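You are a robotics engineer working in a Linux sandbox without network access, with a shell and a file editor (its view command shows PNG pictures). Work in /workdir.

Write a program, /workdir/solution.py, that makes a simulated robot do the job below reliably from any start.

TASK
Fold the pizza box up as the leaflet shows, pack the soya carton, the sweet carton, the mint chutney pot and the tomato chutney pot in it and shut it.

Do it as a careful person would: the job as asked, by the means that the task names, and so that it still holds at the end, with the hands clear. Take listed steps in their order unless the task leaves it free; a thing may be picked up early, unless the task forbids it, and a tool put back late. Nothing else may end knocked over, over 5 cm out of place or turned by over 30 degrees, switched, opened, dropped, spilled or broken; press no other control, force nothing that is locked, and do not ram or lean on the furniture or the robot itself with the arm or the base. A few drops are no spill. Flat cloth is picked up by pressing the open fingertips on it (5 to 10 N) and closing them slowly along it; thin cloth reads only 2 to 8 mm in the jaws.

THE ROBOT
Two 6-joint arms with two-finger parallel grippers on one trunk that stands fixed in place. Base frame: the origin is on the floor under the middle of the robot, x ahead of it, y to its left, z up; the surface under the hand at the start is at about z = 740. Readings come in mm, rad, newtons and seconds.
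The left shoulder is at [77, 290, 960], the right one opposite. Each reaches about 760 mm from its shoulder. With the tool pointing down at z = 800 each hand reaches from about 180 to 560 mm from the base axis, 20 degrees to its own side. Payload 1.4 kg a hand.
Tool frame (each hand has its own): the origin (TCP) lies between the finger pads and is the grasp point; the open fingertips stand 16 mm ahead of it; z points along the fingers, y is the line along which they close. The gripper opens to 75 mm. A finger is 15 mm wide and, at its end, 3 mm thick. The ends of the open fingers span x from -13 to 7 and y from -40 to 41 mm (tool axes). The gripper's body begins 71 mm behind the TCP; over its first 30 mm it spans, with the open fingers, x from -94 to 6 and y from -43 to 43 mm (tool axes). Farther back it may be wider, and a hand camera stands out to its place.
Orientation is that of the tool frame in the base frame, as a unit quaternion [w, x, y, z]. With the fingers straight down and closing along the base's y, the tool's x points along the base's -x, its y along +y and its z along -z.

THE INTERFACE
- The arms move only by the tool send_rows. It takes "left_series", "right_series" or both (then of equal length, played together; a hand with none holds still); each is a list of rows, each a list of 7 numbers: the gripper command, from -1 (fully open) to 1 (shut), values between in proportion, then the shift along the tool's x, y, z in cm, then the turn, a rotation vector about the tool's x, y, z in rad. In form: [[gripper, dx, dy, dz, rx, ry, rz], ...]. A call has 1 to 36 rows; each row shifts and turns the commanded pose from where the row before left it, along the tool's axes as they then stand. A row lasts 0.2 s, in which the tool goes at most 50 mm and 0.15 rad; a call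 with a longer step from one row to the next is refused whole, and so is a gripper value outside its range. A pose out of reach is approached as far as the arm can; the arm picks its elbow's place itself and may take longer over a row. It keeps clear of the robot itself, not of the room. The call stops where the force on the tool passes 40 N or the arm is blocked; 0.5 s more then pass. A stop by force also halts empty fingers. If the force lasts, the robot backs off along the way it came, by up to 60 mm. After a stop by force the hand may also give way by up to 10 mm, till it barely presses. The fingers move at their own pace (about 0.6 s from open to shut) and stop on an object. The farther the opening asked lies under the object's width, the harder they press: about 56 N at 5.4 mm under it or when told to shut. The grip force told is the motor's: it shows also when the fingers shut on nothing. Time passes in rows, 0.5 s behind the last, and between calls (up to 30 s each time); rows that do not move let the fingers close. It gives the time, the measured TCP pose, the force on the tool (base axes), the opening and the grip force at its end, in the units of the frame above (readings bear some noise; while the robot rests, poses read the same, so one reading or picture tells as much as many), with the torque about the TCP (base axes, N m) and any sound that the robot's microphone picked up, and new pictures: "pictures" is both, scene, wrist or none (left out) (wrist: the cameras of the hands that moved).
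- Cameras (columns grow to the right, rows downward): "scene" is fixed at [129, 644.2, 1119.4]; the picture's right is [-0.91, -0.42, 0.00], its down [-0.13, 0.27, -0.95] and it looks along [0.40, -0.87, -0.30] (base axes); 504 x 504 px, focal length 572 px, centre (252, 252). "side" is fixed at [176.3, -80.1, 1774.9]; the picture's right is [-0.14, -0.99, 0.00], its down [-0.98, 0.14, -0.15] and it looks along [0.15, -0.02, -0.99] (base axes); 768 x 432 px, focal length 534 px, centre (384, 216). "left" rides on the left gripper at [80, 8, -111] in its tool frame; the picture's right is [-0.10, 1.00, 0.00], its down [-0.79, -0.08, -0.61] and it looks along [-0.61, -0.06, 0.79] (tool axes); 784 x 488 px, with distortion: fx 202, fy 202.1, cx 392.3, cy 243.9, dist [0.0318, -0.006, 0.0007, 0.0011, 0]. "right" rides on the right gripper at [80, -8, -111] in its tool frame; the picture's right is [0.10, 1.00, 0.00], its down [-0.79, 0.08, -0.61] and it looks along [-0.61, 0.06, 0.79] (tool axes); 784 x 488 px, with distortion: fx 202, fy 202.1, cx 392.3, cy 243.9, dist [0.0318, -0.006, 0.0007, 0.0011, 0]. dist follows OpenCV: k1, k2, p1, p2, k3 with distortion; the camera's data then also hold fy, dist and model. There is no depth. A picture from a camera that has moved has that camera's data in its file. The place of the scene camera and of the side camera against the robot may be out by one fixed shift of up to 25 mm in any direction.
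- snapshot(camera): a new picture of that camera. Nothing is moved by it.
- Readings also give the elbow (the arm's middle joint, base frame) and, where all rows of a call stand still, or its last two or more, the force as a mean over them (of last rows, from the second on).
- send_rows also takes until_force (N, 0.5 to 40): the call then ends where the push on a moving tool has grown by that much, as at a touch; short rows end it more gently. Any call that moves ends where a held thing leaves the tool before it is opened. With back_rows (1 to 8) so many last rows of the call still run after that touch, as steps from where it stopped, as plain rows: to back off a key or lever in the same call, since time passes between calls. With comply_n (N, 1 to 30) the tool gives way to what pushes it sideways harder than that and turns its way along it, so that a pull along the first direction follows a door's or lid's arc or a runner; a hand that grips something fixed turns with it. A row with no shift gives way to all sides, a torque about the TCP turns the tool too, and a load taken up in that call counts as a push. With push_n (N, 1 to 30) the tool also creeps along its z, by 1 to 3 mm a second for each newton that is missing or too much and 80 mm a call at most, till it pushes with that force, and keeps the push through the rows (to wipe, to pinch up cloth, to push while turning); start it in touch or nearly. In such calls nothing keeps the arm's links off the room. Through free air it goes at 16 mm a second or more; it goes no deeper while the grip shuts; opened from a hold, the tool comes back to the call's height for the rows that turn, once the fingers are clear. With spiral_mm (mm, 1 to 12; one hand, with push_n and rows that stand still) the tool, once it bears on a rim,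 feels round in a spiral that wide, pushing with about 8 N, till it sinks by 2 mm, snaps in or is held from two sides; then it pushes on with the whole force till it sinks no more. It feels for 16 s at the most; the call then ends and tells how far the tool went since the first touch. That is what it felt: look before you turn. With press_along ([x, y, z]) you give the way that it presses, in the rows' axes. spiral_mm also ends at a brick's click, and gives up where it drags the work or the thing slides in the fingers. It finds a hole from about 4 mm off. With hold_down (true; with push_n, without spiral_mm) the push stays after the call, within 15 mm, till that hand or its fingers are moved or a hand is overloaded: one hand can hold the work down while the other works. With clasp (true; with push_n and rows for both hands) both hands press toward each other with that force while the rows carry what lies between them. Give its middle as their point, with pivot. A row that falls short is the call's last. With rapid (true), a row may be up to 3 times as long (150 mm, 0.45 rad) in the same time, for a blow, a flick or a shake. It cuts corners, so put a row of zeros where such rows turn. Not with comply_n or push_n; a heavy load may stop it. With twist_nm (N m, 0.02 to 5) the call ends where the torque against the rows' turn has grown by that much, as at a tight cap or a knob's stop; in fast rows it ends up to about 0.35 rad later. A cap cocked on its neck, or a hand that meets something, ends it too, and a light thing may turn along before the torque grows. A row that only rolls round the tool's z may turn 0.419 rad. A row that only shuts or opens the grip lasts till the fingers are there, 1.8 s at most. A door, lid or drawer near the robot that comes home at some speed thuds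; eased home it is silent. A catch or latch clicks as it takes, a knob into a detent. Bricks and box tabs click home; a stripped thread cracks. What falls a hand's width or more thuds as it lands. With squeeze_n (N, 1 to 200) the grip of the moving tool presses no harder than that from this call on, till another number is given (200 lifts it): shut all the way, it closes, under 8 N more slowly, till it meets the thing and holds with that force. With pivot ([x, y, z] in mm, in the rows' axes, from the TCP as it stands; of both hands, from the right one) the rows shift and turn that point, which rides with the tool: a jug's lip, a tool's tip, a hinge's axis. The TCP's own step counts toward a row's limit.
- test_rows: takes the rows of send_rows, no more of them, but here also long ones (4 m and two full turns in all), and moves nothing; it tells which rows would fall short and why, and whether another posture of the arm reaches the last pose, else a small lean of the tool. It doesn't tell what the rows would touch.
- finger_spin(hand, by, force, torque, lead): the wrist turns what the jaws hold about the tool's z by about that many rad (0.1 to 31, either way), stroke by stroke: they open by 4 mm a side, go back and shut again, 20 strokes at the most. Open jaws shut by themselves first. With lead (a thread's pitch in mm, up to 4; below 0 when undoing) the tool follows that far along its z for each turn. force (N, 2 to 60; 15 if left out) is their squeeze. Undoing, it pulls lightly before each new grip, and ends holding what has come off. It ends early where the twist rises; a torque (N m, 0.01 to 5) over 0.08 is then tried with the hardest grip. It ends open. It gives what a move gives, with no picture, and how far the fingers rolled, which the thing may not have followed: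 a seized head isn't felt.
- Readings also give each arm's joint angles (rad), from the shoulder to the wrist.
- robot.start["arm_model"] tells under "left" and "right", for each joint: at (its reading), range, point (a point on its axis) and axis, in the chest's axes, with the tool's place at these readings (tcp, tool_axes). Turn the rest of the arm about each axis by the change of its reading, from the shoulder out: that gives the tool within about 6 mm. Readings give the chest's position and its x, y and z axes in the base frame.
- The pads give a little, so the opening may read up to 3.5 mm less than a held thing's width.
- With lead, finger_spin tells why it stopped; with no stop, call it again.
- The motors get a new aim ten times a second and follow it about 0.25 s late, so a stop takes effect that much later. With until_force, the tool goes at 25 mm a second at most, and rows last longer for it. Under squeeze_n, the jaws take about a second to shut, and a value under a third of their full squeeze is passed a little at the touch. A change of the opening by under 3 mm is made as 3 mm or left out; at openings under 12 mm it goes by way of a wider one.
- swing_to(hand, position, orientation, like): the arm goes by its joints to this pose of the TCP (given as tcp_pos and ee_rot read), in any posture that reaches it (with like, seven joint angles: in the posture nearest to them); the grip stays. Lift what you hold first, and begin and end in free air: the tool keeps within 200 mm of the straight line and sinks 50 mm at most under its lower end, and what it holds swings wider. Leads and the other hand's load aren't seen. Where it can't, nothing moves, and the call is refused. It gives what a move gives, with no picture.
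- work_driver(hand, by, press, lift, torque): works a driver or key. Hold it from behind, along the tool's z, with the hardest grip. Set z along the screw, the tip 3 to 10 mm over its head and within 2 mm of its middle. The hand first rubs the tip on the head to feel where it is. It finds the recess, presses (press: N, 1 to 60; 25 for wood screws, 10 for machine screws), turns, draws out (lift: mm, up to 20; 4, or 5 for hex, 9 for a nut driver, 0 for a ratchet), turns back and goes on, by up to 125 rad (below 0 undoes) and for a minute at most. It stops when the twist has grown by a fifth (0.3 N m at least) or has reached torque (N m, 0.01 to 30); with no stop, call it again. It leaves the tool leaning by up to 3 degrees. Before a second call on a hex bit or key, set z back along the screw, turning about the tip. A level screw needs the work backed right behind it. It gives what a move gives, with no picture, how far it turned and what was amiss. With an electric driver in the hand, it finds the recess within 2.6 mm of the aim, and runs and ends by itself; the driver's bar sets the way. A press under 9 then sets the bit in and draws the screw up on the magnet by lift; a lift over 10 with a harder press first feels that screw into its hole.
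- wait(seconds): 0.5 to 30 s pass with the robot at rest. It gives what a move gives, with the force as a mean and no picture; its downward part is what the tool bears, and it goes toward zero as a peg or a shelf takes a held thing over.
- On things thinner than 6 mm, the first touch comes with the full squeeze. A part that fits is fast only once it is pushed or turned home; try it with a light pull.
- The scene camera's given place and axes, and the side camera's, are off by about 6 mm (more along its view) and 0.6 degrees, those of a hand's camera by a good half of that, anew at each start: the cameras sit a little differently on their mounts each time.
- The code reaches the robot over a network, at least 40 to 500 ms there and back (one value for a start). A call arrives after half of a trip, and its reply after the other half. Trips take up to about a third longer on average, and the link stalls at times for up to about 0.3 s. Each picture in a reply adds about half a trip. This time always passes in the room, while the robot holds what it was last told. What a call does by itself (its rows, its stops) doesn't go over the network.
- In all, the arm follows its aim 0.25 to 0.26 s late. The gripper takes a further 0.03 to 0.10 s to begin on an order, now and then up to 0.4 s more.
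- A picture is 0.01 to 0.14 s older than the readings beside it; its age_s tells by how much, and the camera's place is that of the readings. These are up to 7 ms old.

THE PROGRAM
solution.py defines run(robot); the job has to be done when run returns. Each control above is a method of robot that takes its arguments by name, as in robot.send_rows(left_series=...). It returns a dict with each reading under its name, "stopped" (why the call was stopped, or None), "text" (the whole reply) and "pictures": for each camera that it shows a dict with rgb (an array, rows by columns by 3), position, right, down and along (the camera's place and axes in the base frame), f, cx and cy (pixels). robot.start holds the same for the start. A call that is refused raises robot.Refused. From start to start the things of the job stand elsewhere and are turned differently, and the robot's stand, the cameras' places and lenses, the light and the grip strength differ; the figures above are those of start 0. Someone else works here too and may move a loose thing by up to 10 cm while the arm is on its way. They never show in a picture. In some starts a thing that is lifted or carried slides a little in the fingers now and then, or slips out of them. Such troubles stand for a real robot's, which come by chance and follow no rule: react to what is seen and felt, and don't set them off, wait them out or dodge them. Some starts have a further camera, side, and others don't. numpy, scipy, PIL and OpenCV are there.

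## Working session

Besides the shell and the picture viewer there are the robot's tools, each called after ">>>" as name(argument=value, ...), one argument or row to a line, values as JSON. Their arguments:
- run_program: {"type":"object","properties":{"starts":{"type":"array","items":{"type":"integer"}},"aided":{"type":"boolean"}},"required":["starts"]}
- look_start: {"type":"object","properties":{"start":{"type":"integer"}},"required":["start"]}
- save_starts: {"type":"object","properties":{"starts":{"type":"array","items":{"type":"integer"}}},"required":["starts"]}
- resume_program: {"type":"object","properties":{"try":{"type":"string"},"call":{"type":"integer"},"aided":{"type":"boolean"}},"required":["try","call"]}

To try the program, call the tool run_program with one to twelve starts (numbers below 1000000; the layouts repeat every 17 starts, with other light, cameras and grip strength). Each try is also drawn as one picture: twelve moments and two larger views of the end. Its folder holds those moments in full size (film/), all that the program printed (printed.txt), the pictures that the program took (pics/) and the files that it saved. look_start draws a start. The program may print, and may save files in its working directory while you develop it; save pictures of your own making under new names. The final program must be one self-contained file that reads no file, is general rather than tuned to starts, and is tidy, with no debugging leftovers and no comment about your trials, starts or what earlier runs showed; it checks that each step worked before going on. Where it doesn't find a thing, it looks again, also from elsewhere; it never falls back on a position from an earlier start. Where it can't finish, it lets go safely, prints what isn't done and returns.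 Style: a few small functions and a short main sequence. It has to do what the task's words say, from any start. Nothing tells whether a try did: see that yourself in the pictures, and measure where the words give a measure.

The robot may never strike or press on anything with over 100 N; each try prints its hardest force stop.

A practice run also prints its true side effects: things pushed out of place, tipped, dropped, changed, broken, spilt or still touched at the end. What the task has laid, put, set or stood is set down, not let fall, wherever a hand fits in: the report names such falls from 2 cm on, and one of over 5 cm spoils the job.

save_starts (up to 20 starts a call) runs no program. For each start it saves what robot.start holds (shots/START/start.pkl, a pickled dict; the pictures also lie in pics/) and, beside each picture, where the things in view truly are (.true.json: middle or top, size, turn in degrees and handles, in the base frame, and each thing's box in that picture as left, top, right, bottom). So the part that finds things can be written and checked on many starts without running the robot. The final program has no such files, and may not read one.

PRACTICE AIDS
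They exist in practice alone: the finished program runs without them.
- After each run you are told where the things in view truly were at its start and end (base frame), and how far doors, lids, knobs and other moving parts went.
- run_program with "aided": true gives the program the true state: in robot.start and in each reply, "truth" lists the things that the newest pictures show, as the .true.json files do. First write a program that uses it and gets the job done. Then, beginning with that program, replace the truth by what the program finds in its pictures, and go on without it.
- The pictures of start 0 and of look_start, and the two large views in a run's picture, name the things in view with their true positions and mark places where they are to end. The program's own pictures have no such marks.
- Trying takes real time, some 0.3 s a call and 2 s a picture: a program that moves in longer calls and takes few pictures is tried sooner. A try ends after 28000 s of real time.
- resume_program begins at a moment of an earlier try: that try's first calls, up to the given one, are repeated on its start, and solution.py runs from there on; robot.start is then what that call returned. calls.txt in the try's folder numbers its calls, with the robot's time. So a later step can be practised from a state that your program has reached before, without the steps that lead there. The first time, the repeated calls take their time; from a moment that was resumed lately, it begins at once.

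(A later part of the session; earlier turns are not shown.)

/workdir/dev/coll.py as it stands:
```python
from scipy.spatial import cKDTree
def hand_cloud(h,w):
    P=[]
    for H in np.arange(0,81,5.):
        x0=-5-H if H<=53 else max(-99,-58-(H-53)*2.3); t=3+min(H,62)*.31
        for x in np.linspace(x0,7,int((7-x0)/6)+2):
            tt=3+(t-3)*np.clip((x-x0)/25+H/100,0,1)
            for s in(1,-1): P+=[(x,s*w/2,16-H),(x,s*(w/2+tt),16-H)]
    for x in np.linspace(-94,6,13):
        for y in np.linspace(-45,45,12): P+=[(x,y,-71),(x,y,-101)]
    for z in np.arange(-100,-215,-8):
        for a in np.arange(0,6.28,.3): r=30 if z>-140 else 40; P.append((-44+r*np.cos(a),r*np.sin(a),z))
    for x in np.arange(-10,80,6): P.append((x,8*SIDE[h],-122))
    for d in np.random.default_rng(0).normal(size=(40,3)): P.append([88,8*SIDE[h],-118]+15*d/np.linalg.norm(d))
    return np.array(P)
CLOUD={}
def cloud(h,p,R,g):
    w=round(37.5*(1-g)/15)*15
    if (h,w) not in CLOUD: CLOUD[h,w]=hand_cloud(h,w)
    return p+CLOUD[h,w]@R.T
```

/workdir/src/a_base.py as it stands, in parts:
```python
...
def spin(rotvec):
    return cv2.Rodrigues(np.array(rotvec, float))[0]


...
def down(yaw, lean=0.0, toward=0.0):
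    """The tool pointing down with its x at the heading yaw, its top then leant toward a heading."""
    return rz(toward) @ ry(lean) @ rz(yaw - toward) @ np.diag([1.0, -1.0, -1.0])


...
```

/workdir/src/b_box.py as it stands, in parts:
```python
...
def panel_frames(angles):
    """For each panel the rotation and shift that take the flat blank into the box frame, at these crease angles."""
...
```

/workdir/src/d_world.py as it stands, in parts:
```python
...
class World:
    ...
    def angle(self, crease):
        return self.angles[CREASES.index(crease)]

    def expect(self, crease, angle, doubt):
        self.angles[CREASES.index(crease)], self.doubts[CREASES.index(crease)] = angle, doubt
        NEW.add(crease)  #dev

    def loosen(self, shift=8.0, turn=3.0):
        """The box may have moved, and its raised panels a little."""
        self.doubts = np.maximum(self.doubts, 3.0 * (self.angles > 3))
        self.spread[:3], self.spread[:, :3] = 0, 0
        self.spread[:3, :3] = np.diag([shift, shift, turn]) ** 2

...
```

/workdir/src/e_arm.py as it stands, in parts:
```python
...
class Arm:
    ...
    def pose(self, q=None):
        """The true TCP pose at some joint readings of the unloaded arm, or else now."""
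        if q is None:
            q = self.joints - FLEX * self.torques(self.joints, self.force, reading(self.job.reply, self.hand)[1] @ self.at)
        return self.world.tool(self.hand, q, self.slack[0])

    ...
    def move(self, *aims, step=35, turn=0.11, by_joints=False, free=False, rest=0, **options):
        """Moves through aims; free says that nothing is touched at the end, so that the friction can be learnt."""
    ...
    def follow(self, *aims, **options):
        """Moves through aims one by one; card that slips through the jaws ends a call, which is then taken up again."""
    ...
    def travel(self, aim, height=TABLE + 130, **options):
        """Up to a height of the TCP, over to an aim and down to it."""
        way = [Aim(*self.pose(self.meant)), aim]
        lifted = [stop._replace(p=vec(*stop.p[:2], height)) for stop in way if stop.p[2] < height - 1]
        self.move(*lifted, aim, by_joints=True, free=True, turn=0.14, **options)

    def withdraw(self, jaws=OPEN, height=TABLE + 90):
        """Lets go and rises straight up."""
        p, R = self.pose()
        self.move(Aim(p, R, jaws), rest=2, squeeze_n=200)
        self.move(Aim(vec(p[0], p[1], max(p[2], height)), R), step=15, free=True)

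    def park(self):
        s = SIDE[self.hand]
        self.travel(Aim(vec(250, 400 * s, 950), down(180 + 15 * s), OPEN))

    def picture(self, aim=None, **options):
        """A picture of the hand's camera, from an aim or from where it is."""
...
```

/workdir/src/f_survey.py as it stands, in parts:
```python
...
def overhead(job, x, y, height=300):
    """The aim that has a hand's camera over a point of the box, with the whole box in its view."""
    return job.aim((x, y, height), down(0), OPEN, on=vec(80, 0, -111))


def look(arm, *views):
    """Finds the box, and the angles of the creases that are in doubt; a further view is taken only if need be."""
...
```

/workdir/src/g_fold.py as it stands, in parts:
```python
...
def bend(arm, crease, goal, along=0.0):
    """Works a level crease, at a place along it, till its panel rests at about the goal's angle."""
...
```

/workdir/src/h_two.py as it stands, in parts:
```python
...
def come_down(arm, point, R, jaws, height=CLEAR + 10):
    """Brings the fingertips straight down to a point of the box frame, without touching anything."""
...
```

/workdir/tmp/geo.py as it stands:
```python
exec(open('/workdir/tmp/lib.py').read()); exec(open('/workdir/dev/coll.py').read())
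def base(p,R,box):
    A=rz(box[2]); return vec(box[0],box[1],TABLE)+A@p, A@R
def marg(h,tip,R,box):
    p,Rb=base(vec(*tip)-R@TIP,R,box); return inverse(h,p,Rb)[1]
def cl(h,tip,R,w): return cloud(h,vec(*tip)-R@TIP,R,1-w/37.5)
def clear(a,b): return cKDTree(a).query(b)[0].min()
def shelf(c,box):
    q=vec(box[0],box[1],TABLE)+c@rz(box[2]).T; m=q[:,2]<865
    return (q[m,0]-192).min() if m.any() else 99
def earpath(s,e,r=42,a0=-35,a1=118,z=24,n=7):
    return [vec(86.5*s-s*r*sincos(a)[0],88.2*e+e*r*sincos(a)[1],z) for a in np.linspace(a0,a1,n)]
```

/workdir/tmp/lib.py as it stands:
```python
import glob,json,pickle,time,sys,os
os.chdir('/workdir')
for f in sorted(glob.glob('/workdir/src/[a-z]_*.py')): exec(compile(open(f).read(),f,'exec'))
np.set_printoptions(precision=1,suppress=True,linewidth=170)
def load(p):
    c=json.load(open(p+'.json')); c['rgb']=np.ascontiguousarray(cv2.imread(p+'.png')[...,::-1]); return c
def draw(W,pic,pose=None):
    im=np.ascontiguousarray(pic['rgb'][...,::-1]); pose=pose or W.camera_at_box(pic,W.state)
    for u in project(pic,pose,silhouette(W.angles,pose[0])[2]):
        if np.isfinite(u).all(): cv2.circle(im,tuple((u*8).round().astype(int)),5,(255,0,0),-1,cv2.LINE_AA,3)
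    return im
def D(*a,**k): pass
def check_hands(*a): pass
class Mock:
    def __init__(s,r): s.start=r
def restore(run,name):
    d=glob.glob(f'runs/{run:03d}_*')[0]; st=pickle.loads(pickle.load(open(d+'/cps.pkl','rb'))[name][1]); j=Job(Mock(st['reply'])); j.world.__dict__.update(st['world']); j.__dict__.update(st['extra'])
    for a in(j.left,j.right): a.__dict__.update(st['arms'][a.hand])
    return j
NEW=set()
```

```bash
cd /workdir && ./pr
```

```text
runs/063_start13
357 press 8 [ 53.3 -81.9  27.5] 10.3 1.4 [-1.8  0.5  9.8]  inner=116 top=62
358 press 16 [ 53.  -80.9  27.9] 10.3 0.9 [-1.5  0.7 17.6]  inner=110 top=69
359 press 20 [ 54.  -81.4  27.3] 10.5 1.8 [-0.2 -1.5 21.9] 
360 jaws 7 8 [ 53.5 -80.8  27.9] 8.9 22.2 [-3.8  0.1 22.7]  inner=107 top=73
361 jaws 4 14 [ 53.5 -80.8  27.9] 8.9 21.6 [-2.3  0.  22. ] 
362 jaws 0 25 [ 53.5 -80.8  27.9] 8.9 22.2 [-3.3  1.4 22.6] 
363 jaws 0 50 [ 53.5 -80.8  27.9] 8.9 22.0 [-2.6  1.8 22. ] 
364 press 28 [ 55.  -82.2  24.5] 8.9 22.0 [ 0.  -1.5 27. ] 
  ## 365 heard : click, click
365 jaws 14 50 [ 55.5 -83.5  23.6] 14.0 0.0 [-1.4 -0.5 27.4]  side+=89 inner=91 top=90 side-=89
366 jaws 0 6 [ 55.6 -82.5  23.5] 9.2 17.2 [-1.3  0.8 28. ]  inner=90 top=91
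367 jaws 14 50 [ 55.7 -83.5  23.7] 14.3 0.0 [-0.2 -1.2 29.3] 
368 jaws 0 12 [ 55.2 -81.7  25.7] 9.5 13.7 [ 1.8 -2.2 26.7]  back=-1
369 open [ 56.9 -88.7  27.6] 40.2 0.0 [0.2 0.5 2.7]  inner=89 back=0
369 end t=712 
```

```bash
cd /workdir && cat > dev/x4.py <<'E'
QUIET=True
def experiment(j):
    a,h=j.right,j.left; W=j.world
    h.withdraw(40,TABLE+110); h.park()
    for n in ('front','top','inner','front ear+','front ear-','side+','side-'): W.expect(n,90,1)
    W.loosen()
    look(a); cp('clicked')
    for n,al in (('wing-',243),('wing+',243),('flap',0)):
        bend(a,n,80,al); cp(n)
    look(a,overhead(j,55,150,330))
E
./mk x4 63 end
```

```text
063_start13 369
```

>>> resume_program(
  try="063_start13",
  call=369,
  aided=true,
)

```text
start 13: the program ran to its end; ended at 714 s after 1 calls; force stops 0; side effects: none; picture: runs/064_start13/film.png
truly, at the start (base frame, mm): pizza box middle [392.0, -180.0, 741.0], turned -172.0 degrees; soya carton middle [381.0, 186.0, 764.0], turned -101.0 degrees; pizza box inside top [393.0, -182.0, 743.0], turned -172.0 degrees; sweet carton middle [459.0, 171.0, 760.0], turned -101.0 degrees; mint chutney pot middle [231.0, 216.0, 763.0], turned -101.0 degrees; tomato chutney pot middle [305.0, 201.0, 763.0], turned -101.0 degrees; snack board middle [344.0, 194.0, 744.0], turned -101.0 degrees; pizza box right front ear middle [266.0, -79.0, 741.0], turned to -0.0 degrees (shut 90.0, open 0.0); pizza box right side middle [282.0, -195.0, 741.0], turned to 0.0 degrees (shut 90.0, open 0.0); pizza box inner wall middle [369.0, -9.0, 741.0], turned to 0.0 degrees (shut 90.0, open 0.0); pizza box front wall middle [376.0, -64.0, 741.0], turned to -0.0 degrees (shut 90.0, open 0.0); pizza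 box wall top middle [373.0, -36.0, 741.0], turned to -0.0 degrees (shut 90.0, open 0.0); pizza box right back ear middle [298.0, -310.0, 741.0], turned to 0.0 degrees (shut 90.0, open 0.0); pizza box left front ear middle [487.0, -48.0, 741.0], turned to -0.0 degrees (shut 90.0, open 0.0); pizza box back wall middle [408.0, -296.0, 741.0], turned to -0.0 degrees (shut 90.0, open 0.0); pizza box left side middle [503.0, -165.0, 741.0], turned to 0.0 degrees (shut 90.0, open 0.0)
truly, at the end (base frame, mm): pizza box middle [380.0, -99.0, 742.0], turned -170.0 degrees; soya carton middle [381.0, 186.0, 764.0], turned -101.0 degrees; pizza box inside top [380.0, -101.0, 743.0], turned -170.0 degrees; sweet carton middle [459.0, 171.0, 760.0], turned -101.0 degrees; mint chutney pot middle [231.0, 216.0, 763.0], turned -101.0 degrees; tomato chutney pot middle [305.0, 201.0, 763.0], turned -101.0 degrees; pizza box right front ear middle [308.0, -22.0, 767.0], turned to 89.6 degrees (shut 90.0, open 0.0); pizza box wall top middle [365.0, -12.0, 792.0], turned to 90.4 degrees (shut 90.0, open 0.0); pizza box front wall middle [364.0, -9.0, 767.0], turned to 89.4 degrees (shut 90.0, open 0.0); pizza box inner wall middle [366.0, -16.0, 767.0], turned to 88.8 degrees (shut 90.0, open 0.0); pizza box right side middle [295.0, -114.0, 767.0], turned to 89.4 degrees (shut 90.0, open 0.0); pizza box left side middle [466.0, -84.0, 767.0], turned to 89.4 degrees (shut 90.0, open 0.0); pizza box right back ear middle [338.0, -197.0, 767.0], turned to 87.2 degrees (shut 90.0, open 0.0); pizza box left back ear middle [453.0, -176.0, 767.0], turned to 90.1 degrees (shut 90.0, open 0.0); snack board middle [344.0, 194.0, 744.0], turned -101.0 degrees; pizza box back wall middle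 [400.0, -214.0, 742.0], turned to 0.0 degrees (shut 90.0, open 0.0)
truly, parts that move: pizza box right front ear turns from 90 (shut) to 0 (open) degrees: -0 at the start, -0 to 90 on the way, 89.6 at the end; pizza box right side turns from 90 (shut) to 0 (open) degrees: 0 at the start, 0 to 89.4 on the way, 89.4 at the end; pizza box inner wall turns from 90 (shut) to 0 (open) degrees: 0 at the start, 0 to 116.9 on the way, 88.8 at the end; pizza box front wall turns from 90 (shut) to 0 (open) degrees: -0 at the start, -0 to 90.5 on the way, 89.4 at the end; pizza box wall top turns from 90 (shut) to 0 (open) degrees: -0 at the start, -0 to 91.5 on the way, 90.4 at the end; pizza box right back ear turns from 90 (shut) to 0 (open) degrees: 0 at the start, 0 to 87.3 on the way, 87.2 at the end; pizza box left front ear turns from 90 (shut) to 0 (open) degrees: -0 at the start, -0 to -0 on the way, -0 at the end; pizza box back wall turns from 90 (shut) to 0 (open) degrees: -0 at the start, -0.8 to 0.4 on the way, 0 at the end
```

```bash
cd /workdir && ./pr
```

```text
runs/064_start13
EXC Stuck('the left hand cannot reach [313. -16. 850.]') ['experiment:1031', 'withdraw:662', 'move:604']
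370 end t=714  front=89
```

```bash
cd /workdir && sed -i 's/    h.withdraw(40,TABLE+110); h.park()/    h.move(j.aim((55,-87,40),down(0,-10),40)); h.move(j.aim((55,-87,75),down(0,0),40)); h.park()/' dev/x4.py && ./mk x4 63 end
```

```text
063_start13 369
```

>>> resume_program(
  try="063_start13",
  call=369,
  aided=true,
)

```text
start 13: the program ran to its end; ended at 1225 s after 282 calls; force stops 0; side effects: none; picture: runs/065_start13/film.png
truly, at the start (base frame, mm): pizza box middle [392.0, -180.0, 741.0], turned -172.0 degrees; soya carton middle [381.0, 186.0, 764.0], turned -101.0 degrees; pizza box inside top [393.0, -182.0, 743.0], turned -172.0 degrees; sweet carton middle [459.0, 171.0, 760.0], turned -101.0 degrees; mint chutney pot middle [231.0, 216.0, 763.0], turned -101.0 degrees; tomato chutney pot middle [305.0, 201.0, 763.0], turned -101.0 degrees; snack board middle [344.0, 194.0, 744.0], turned -101.0 degrees; pizza box right front ear middle [266.0, -79.0, 741.0], turned to -0.0 degrees (shut 90.0, open 0.0); pizza box right side middle [282.0, -195.0, 741.0], turned to 0.0 degrees (shut 90.0, open 0.0); pizza box inner wall middle [369.0, -9.0, 741.0], turned to 0.0 degrees (shut 90.0, open 0.0); pizza box front wall middle [376.0, -64.0, 741.0], turned to -0.0 degrees (shut 90.0, open 0.0); pizza box wall top middle [373.0, -36.0, 741.0], turned to -0.0 degrees (shut 90.0, open 0.0); pizza box right back ear middle [298.0, -310.0, 741.0], turned to 0.0 degrees (shut 90.0, open 0.0); pizza box left front ear middle [487.0, -48.0, 741.0], turned to -0.0 degrees (shut 90.0, open 0.0); pizza box back wall middle [408.0, -296.0, 741.0], turned to -0.0 degrees (shut 90.0, open 0.0); pizza box left side middle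 [503.0, -165.0, 741.0], turned to 0.0 degrees (shut 90.0, open 0.0)
truly, at the end (base frame, mm): pizza box middle [355.0, -86.0, 742.0], turned -177.0 degrees; soya carton middle [381.0, 186.0, 764.0], turned -101.0 degrees; pizza box inside top [356.0, -88.0, 743.0], turned -177.0 degrees; sweet carton middle [459.0, 171.0, 760.0], turned -101.0 degrees; mint chutney pot middle [231.0, 216.0, 763.0], turned -101.0 degrees; tomato chutney pot middle [305.0, 201.0, 763.0], turned -101.0 degrees; pizza box left back ear middle [419.0, -172.0, 767.0], turned to 89.2 degrees (shut 90.0, open 0.0); pizza box right back ear middle [301.0, -179.0, 767.0], turned to 86.2 degrees (shut 90.0, open 0.0); pizza box back wall middle [361.0, -203.0, 742.0], turned to -0.0 degrees (shut 90.0, open 0.0); pizza box left lid wing middle [451.0, -313.0, 761.0], turned to 83.3 degrees (shut 90.0, open 0.0); pizza box lid middle [367.0, -314.0, 741.0], turned to 0.0 degrees (shut 90.0, open 0.0); pizza box right lid wing middle [282.0, -322.0, 761.0], turned to 82.4 degrees (shut 90.0, open 0.0); pizza box left side middle [442.0, -82.0, 767.0], turned to 89.3 degrees (shut 90.0, open 0.0); pizza box lid flap middle [371.0, -405.0, 762.0], turned to 77.6 degrees (shut 90.0, open 0.0); pizza box right side middle [269.0, -90.0, 767.0], turned to 89.3 degrees (shut 90.0, open 0.0); pizza box wall top middle [351.0, 2.0, 792.0], turned to 90.3 degrees (shut 90.0, open 0.0)
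truly, parts that move: pizza box right front ear turns from 90 (shut) to 0 (open) degrees: -0 at the start, -0 to 90 on the way, 89.6 at the end; pizza box right side turns from 90 (shut) to 0 (open) degrees: 0 at the start, 0 to 89.4 on the way, 89.3 at the end; pizza box inner wall turns from 90 (shut) to 0 (open) degrees: 0 at the start, 0 to 88.8 on the way, 88.8 at the end; pizza box front wall turns from 90 (shut) to 0 (open) degrees: -0 at the start, -0 to 90.5 on the way, 89.4 at the end; pizza box wall top turns from 90 (shut) to 0 (open) degrees: -0 at the start, -0 to 90.5 on the way, 90.3 at the end; pizza box right back ear turns from 90 (shut) to 0 (open) degrees: 0 at the start, 0 to 87.2 on the way, 86.2 at the end; pizza box left front ear turns from 90 (shut) to 0 (open) degrees: -0 at the start, -0 to -0 on the way, -0 at the end; pizza box back wall turns from 90 (shut) to 0 (open) degrees: -0 at the start, -0.1 to -0 on the way, -0 at the end
```

```bash
cd /workdir && ./pr
```

```text
runs/065_start13
373 look 254 [ 370.3 -100.6  188.7] front:93 top:87 inner:90 side+:91 front ear+:86 side-:88 front ear-:87  front=89
374 look 103 [374.4 -99.7 188.8] 
386 close [ 8.1 -1.6  1.3] [75.6 -1.2 -0.1] w 67.5 9 F 23  w-=1 box(382,-99,1,190,0)
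388 first [ 7.3 -1.8  1.7] [69.  -1.4 20.5] w 64.5 13 F 22  w-=31
392 look 251 [ 371.6 -100.3  189.1] wing-:9  w-=10
399 close [ 1.1 -0.1  0.6] [75.3 -0.3 -0.6] w 74.2 13 F 25 
400 lean [2.5 0.7 2.2] [54.3  0.9 31.9] w 59.7 5 F 17  w-=65
403 close [ 8.1 -2.6  2.8] [41.3 -2.1 23.1] w 38.9 8 F 18  w-=42 box(373,-95,1,186,0)
406 look 93 [366.2 -95.3 184.7] wing-:36  w-=23
413 close [ 1.4 -0.7 -0.1] [74.  -0.3 -0.9] w 72.6 12 F 24  w-=19
414 lean [ 4.9 -0.7  2.2] [50.1 -0.1 28.6] w 52.4 2 F 14  w-=74 box(371,-94,1,185,0)
416 close [ 4.9 -2.1  2.9] [36.4 -1.9 21.7] w 36.7 11 F 18  w-=55 box(360,-90,1,181,0)
420 look 221 [352.  -90.8 179.5] wing-:38  w-=34
432 close [ 0.6 -0.2  0.2] [40.6 -0.1 -0.2] w 40.0 8 F 21  w-=89
433 lean [ 2.3 -0.2  1.3] [22.8 -0.3 12.8] w 23.5 0 F 16  w-=146
434 close [ 2.3 -0.2  1.7] [22.3 -0.2 13.4] w 23.2 0 F 19 
437 look 102 [353.3 -90.7 179.5] wing-:78  w-=78
447 close [ 2.5 -1.  -0. ] [60.3 -1.  -0.4] w 57.8 12 F 22  w-=92
448 lean [ 2.8 -0.9  1.4] [33.7 -0.9 18.7] w 35.4 0 F 16  w-=146
449 close [ 1.8 -1.5  1.2] [29.2 -1.4 16.9] w 31.6 0 F 19  w-=151 box(358,-90,1,180,0)
452 look 101 [352.3 -90.2 179.3] wing-:84  w-=84
453 look 100 [351.9 -90.6 179.4] 
461 close [ 1.9  2.  -0.8] [69.4  1.5 -3.3] w 67.5 9 F 21  w+=1
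463 first [ 6.5  0.8 -0.3] [66.4  0.6 17.6] w 62.6 9 F 25  w+=30
466 look 104 [350.3 -91.6 179.1] wing+:2  w+=9
473 close [ 0.1  3.2 -0.3] [67.5  3.  -3.6] w 67.5 11 F 20  box(356,-91,1,180,0)
475 first [ 3.8  2.6 -0.4] [63.9  2.6 17.3] w 62.6 8 F 24  w+=40
478 look 102 [349.6 -91.6 178.8] wing+:4  w+=15
486 close [ 2.7  1.6 -0.9] [67.2  1.1 -2.8] w 64.5 6 F 26  w+=16 box(354,-91,1,180,0)
488 first [ 6.2  1.1 -0.6] [63.5  0.8 16.3] w 59.7 5 F 25  w+=46
491 look 104 [347.5 -92.1 178.7] wing+:1  w+=19
501 close [ 2.1  4.2 -0.8] [66.8  3.6 -3.3] w 64.8 6 F 24  w+=20 box(352,-92,1,179,0)
503 first [ 5.3  3.5 -0.6] [62.1  2.9 15.9] w 59.1 0 F 25  w+=51
506 look 107 [346.5 -92.6 178.1] wing+:21  w+=22
515 close [-2.7  3.6 -0.7] [67.5  3.3 -3.1] w 70.2 9 F 19  w+=19
516 lean [9.9 4.8 1.3] [41.4  4.4 19.2] w 36.2 5 F 19  w+=56 box(358,-88,1,183,0)
517 close [10.3  4.1  1.9] [40.3  4.  20.7] w 35.4 10 F 24  w+=58
520 look 99 [350.7 -88.5 182. ] wing+:43  w+=35
528 close [ 0.3 -1.1 -0.8] [38.1 -1.5 -1.9] w 37.8 11 F 24  w+=88
529 lean [ 3.4 -0.5  1.1] [24.1 -0.6 13.2] w 24.0 0 F 25  w+=141
530 close [ 2.9 -0.4  1. ] [23.5 -0.4 13.3] w 24.0 0 F 23 
533 look 102 [350.8 -89.4 181.9] wing+:77  w+=76
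541 close [ 0.3  0.6 -0.4] [56.5  0.3 -1.6] w 56.2 10 F 23  w+=95 box(356,-88,1,183,0)
542 lean [3.5 0.5 1.1] [31.9  0.2 16.7] w 32.4 0 F 21  w+=149
543 close [3.4 0.5 0.8] [31.1  0.2 16.9] w 32.1 0 F 24 
546 look 105 [350.2 -89.  181.7] wing+:84  w+=82
547 look 180 [346.2 -91.9 182.3] 
560 close [11.3  5.2  0.1] [73.7  5.3 -2.1] w 62.4 11 F 25  box(356,-95,1,183,0)
562 first [11.5  5.7  0.9] [67.8  5.6 18.8] w 59.1 12 F 22  flap=30
565 look 194 [346.1 -96.3 182.2] flap:-4  flap=10 box(356,-93,1,183,0)
580 close [10.3  1.5  0.4] [72.8  1.4 -1.7] w 62.6 7 F 25  box(356,-99,1,183,0)
582 first [10.1  3.4  1. ] [66.   3.3 18.7] w 58.6 8 F 23  flap=40
585 look 189 [ 346.2 -101.2  182.3] flap:-4  flap=15
596 close [6.5 4.3 0.6] [77.   4.1 -1.6] w 70.5 6 F 24 
598 first [6.4 4.  0.4] [67.   3.7 18.3] w 63.2 0 F 24  flap=17 box(356,-102,1,183,0)
601 look 183 [ 345.9 -105.5  182.4] flap:-4 
614 close [9.2 2.3 0.4] [72.   2.2 -1.7] w 62.9 10 F 24  box(357,-108,1,183,0)
616 first [9.9 4.3 1.1] [63.9  4.1 17.4] w 56.4 0 F 22  flap=47
619 look 186 [ 346.7 -109.6  182.4] flap:33  flap=19 box(357,-106,1,183,0)
627 close [0.3 6.9 0.7] [72.7  7.3 -0.6] w 72.4 11 F 24  flap=15
628 lean [3.1 7.5 1.2] [50.7  7.  28.4] w 54.8 4 F 19  be+=87 flap=71 box(357,-104,1,183,0)
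631 close [10.5  9.   1. ] [43.7  8.1 21.2] w 38.9 6 F 22  flap=54 be-=89 box(356,-87,1,183,0)
634 look 181 [345.8 -89.1 182.3] flap:41  flap=34 box(356,-85,1,183,0)
645 close [ 0.3 -2.   0.7] [37.8 -2.4 -0.8] w 37.5 10 F 22  flap=88
646 lean [-0.1 -2.1  0.5] [20.5 -2.1 11.8] w 23.5 0 F 25  flap=143
647 close [-0.  -2.   0.4] [20.2 -2.  11.8] w 23.2 0 F 27 
650 look 172 [345.6 -89.9 182.4] flap:83  flap=78
651 look 316 [346.5 -89.5 182. ] 
651 end t=1225 
```

```bash
cd /workdir && ls runs | tail -3 && ls runs/065_start13/pics | tail -3
```

```text
063_start13
064_start13
065_start13
722_right.png
723_right.json
723_right.png
```

View /workdir/runs/065_start13/film.png

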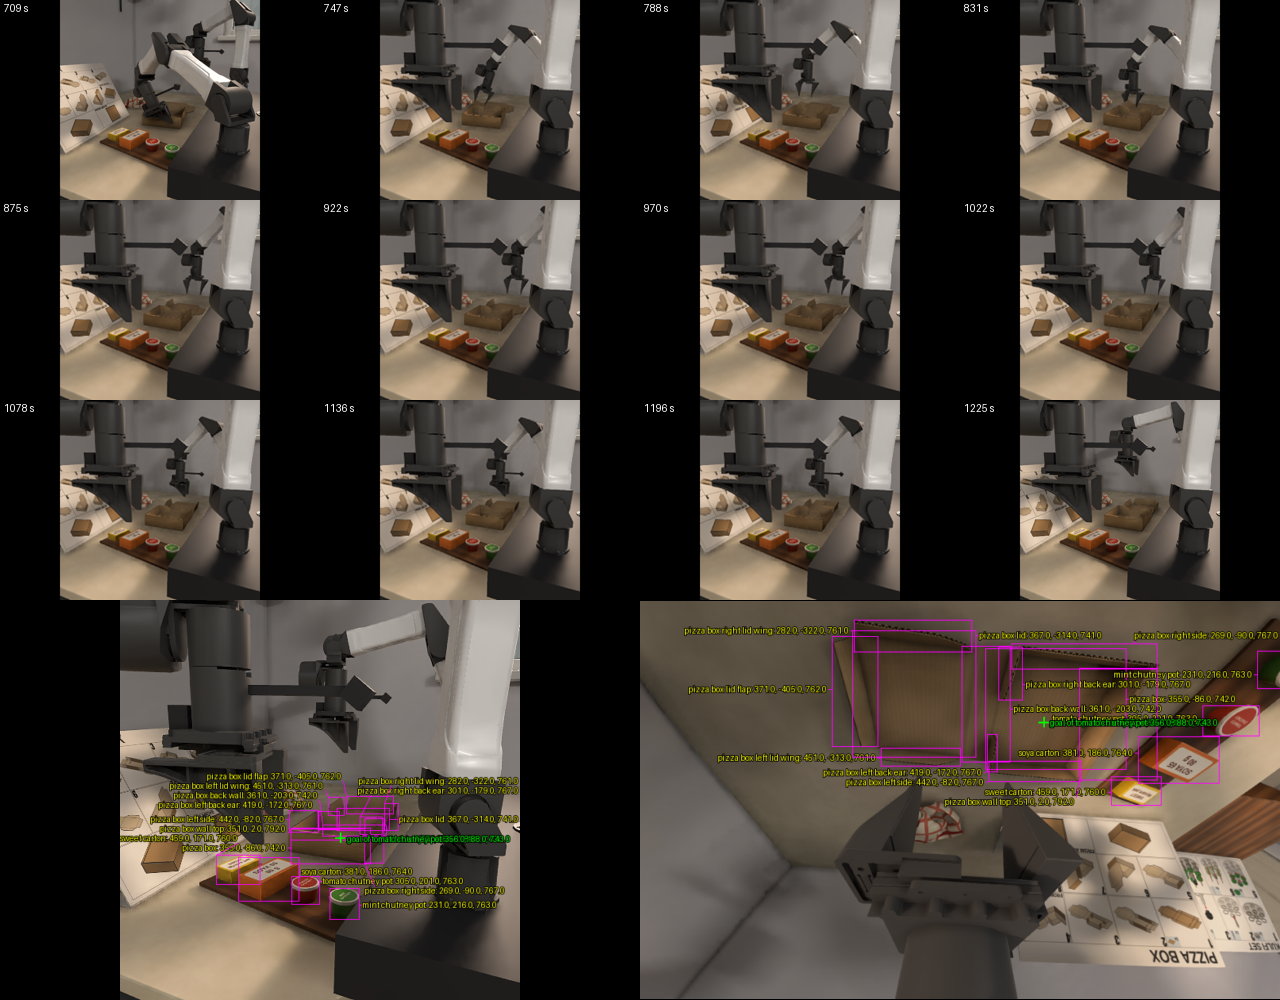

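```bash
cd /workdir && cat > dev/x5.py <<'E'
QUIET=True
def rx(d): return spin(np.radians(d)*EX)
def on_panel(name,x,y,z,**angles):
    R,t=(part[list(PANELS).index(name)] for part in panel_frames([angles.get(c,0) for c in CREASES]))
    return R@vec(x,y,z)+t
def lid_way(j,back,lid,lean,press=0):
    R=rx(-lean)@down(0); tilt=90-back-lid
    if tilt>lean-17:
        return j.aim(on_panel('lid',0,314.7,-1.5,back=back,lid=lid),R,0,on=vec(0,12.3,-14))
    return j.aim(on_panel('lid',0,280,-1.5,back=back,lid=lid),R,0,(0,0,-press),on=TIP+3*EY*min(1,max(0,(90-lid)/60)))
def experiment(j):
    a,h=j.right,j.left; W=j.world
    point,R=(87,-60,10),ry(3)@down(-90,35,-90)
    come_down(h,point,R,45); h.move(j.aim(point,R,0),rest=4,squeeze_n=30); h.move(j.aim(point,R,force=-12*EZ)); D('hold',h.width,h.grip)
    f=W.angle('flap')
    def st(b,l,f,jaws=None): return j.aim(on_panel('flap',0,314.7+12,0,back=b,lid=l,flap=f),rx(b+l+f-90)@down(0),jaws)
    come_down(a,on_panel('flap',0,326.7,0,flap=f),rx(f-90)@down(0),45)
    a.move(st(0,0,f,0),rest=4,squeeze_n=20); D('pinch',a.width,a.grip)
    for b,l,ff in ((5,6,f),(15,10,f),(30,12,f-5),(45,12,f-15),(60,12,f-25)):
        a.follow(st(b,l,ff),step=12); D('lift',b,a.width)
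    a.move(st(60,12,f-25,75),rest=3,squeeze_n=200); D('open')
    p,R=a.pose(); a.move(Aim(p-60*R[:,2],R)); D('out'); cp('lifted')
    a.travel(j.aim((0,345,230),rx(-30)@down(0),0),height=0); a.move(j.aim((0,335,60),rx(-30)@down(0),0),free=True); D('behind')
    for b in range(20,95,12): a.move(lid_way(j,b,8,30),step=20); D('push',b)
    cp('up')
    a.move(*(lid_way(j,b,8,30) for b in range(80,19,-12)),step=20); D('back')
    h.move(j.aim(point,ry(3)@down(-90,35,-90))); h.withdraw(45,TABLE+100)
    cp('open')
    R=rx(42)@down(0,10); come_down(h,(15,-78,60),R,0,90); h.move(j.aim((15,-78,48),R,force=(0,0,-10)),step=4); D('horn',h.point())
    for b in range(32,95,12): a.move(lid_way(j,b,8,30),step=20); D('push',b)
    for l in (20,35,50,62,70,75,80,84): a.move(lid_way(j,90,l,20),step=10); D('lid',l,a.point())
    cp('tucked')
    p,R=h.pose(); h.move(Aim(p,R),Aim(p-70*R[:,2],R),step=10); D('horn out'); h.park()
    for l,f in ((87,0),(90,2),(90,6),(90,15)): a.move(lid_way(j,90,l,15,f),step=5); D('lid',l,f,a.point())
    cp('pressed')
    a.move(lid_way(j,90,90,15)); p,R=a.pose(); a.move(Aim(p+15*EZ,R),step=4); D('off'); a.move(Aim(p+150*EZ,R)); D('off')
    a.picture(overhead(j,55,30)); D('end')
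E
./mk x5 65 end
```

```text
065_start13 651
```

>>> resume_program(
  try="065_start13",
  call=651,
  aided=true,
)

```text
start 13: the program ran to its end; ended at 1260 s after 22 calls; force stops 0; side effects: snack box is still touched; snack box flap is still touched; snack box right side is still touched; picture: runs/066_start13/film.png
truly, at the start (base frame, mm): pizza box middle [392.0, -180.0, 741.0], turned -172.0 degrees; soya carton middle [381.0, 186.0, 764.0], turned -101.0 degrees; pizza box inside top [393.0, -182.0, 743.0], turned -172.0 degrees; sweet carton middle [459.0, 171.0, 760.0], turned -101.0 degrees; mint chutney pot middle [231.0, 216.0, 763.0], turned -101.0 degrees; tomato chutney pot middle [305.0, 201.0, 763.0], turned -101.0 degrees; snack board middle [344.0, 194.0, 744.0], turned -101.0 degrees; pizza box right front ear middle [266.0, -79.0, 741.0], turned to -0.0 degrees (shut 90.0, open 0.0); pizza box right side middle [282.0, -195.0, 741.0], turned to 0.0 degrees (shut 90.0, open 0.0); pizza box inner wall middle [369.0, -9.0, 741.0], turned to 0.0 degrees (shut 90.0, open 0.0); pizza box front wall middle [376.0, -64.0, 741.0], turned to -0.0 degrees (shut 90.0, open 0.0); pizza box wall top middle [373.0, -36.0, 741.0], turned to -0.0 degrees (shut 90.0, open 0.0); pizza box right back ear middle [298.0, -310.0, 741.0], turned to 0.0 degrees (shut 90.0, open 0.0); pizza box left front ear middle [487.0, -48.0, 741.0], turned to -0.0 degrees (shut 90.0, open 0.0); pizza box back wall middle [408.0, -296.0, 741.0], turned to -0.0 degrees (shut 90.0, open 0.0); pizza box left side middle [503.0, -165.0, 741.0], turned to 0.0 degrees (shut 90.0, open 0.0)
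truly, at the end (base frame, mm): pizza box middle [354.0, -67.0, 744.0], turned -176.0 degrees; soya carton middle [381.0, 186.0, 764.0], turned -101.0 degrees; pizza box inside top [354.0, -69.0, 746.0], turned -176.0 degrees; sweet carton middle [459.0, 171.0, 760.0], turned -101.0 degrees; mint chutney pot middle [231.0, 216.0, 763.0], turned -101.0 degrees; tomato chutney pot middle [305.0, 201.0, 763.0], turned -101.0 degrees; pizza box lid flap middle [364.0, -290.0, 932.0], turned to 69.9 degrees (shut 90.0, open 0.0); pizza box right front ear middle [289.0, 17.0, 768.0], turned to 89.6 degrees (shut 90.0, open 0.0); pizza box right side middle [266.0, -74.0, 767.0], turned to 89.1 degrees (shut 90.0, open 0.0); pizza box inner wall middle [346.0, 17.0, 770.0], turned to 89.0 degrees (shut 90.0, open 0.0); pizza box front wall middle [346.0, 25.0, 770.0], turned to 89.4 degrees (shut 90.0, open 0.0); pizza box wall top middle [345.0, 21.0, 794.0], turned to 90.2 degrees (shut 90.0, open 0.0); pizza box lid middle [364.0, -249.0, 846.0], turned to 11.1 degrees (shut 90.0, open 0.0); pizza box left lid wing middle [447.0, -229.0, 863.0], turned to 83.3 degrees (shut 90.0, open 0.0); pizza box right lid wing middle [278.0, -242.0, 858.0], turned to 82.3 degrees (shut 90.0, open 0.0); pizza box right back ear middle [301.0, -161.0, 768.0], turned to 86.1 degrees (shut 90.0, open 0.0)
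truly, parts that move: pizza box right front ear turns from 90 (shut) to 0 (open) degrees: -0 at the start, -0 to 90 on the way, 89.6 at the end; pizza box right side turns from 90 (shut) to 0 (open) degrees: 0 at the start, 0 to 89.4 on the way, 89.1 at the end; pizza box inner wall turns from 90 (shut) to 0 (open) degrees: 0 at the start, 0 to 89 on the way, 89 at the end; pizza box front wall turns from 90 (shut) to 0 (open) degrees: -0 at the start, -0 to 90.5 on the way, 89.4 at the end; pizza box wall top turns from 90 (shut) to 0 (open) degrees: -0 at the start, -0 to 90.5 on the way, 90.2 at the end; pizza box right back ear turns from 90 (shut) to 0 (open) degrees: 0 at the start, 0 to 87.2 on the way, 86.1 at the end; pizza box left front ear turns from 90 (shut) to 0 (open) degrees: -0 at the start, -0 to -0 on the way, -0 at the end; pizza box back wall turns from 90 (shut) to 0 (open) degrees: -0 at the start, -0.9 to -0 on the way, -0 at the end
```

```bash
cd /workdir && ./pr
```

```text
runs/066_start13
660 hold 2.4 31.6  box(351,-69,4,183,2)
669 pinch 15.9 1.2  flap=53
670 lift 5 2.4  lid=4 flap=80
671 lift 15 2.4  lid=9 flap=82
672 lift 30 2.4  lid=11 flap=78 box(353,-68,4,184,2)
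673 lift 45 2.4  flap=70
EXC Stuck('the right hand cannot reach [ 352. -241.  971.]') ['experiment:1047', 'follow:645', 'move:604']
673 end t=1260 
```

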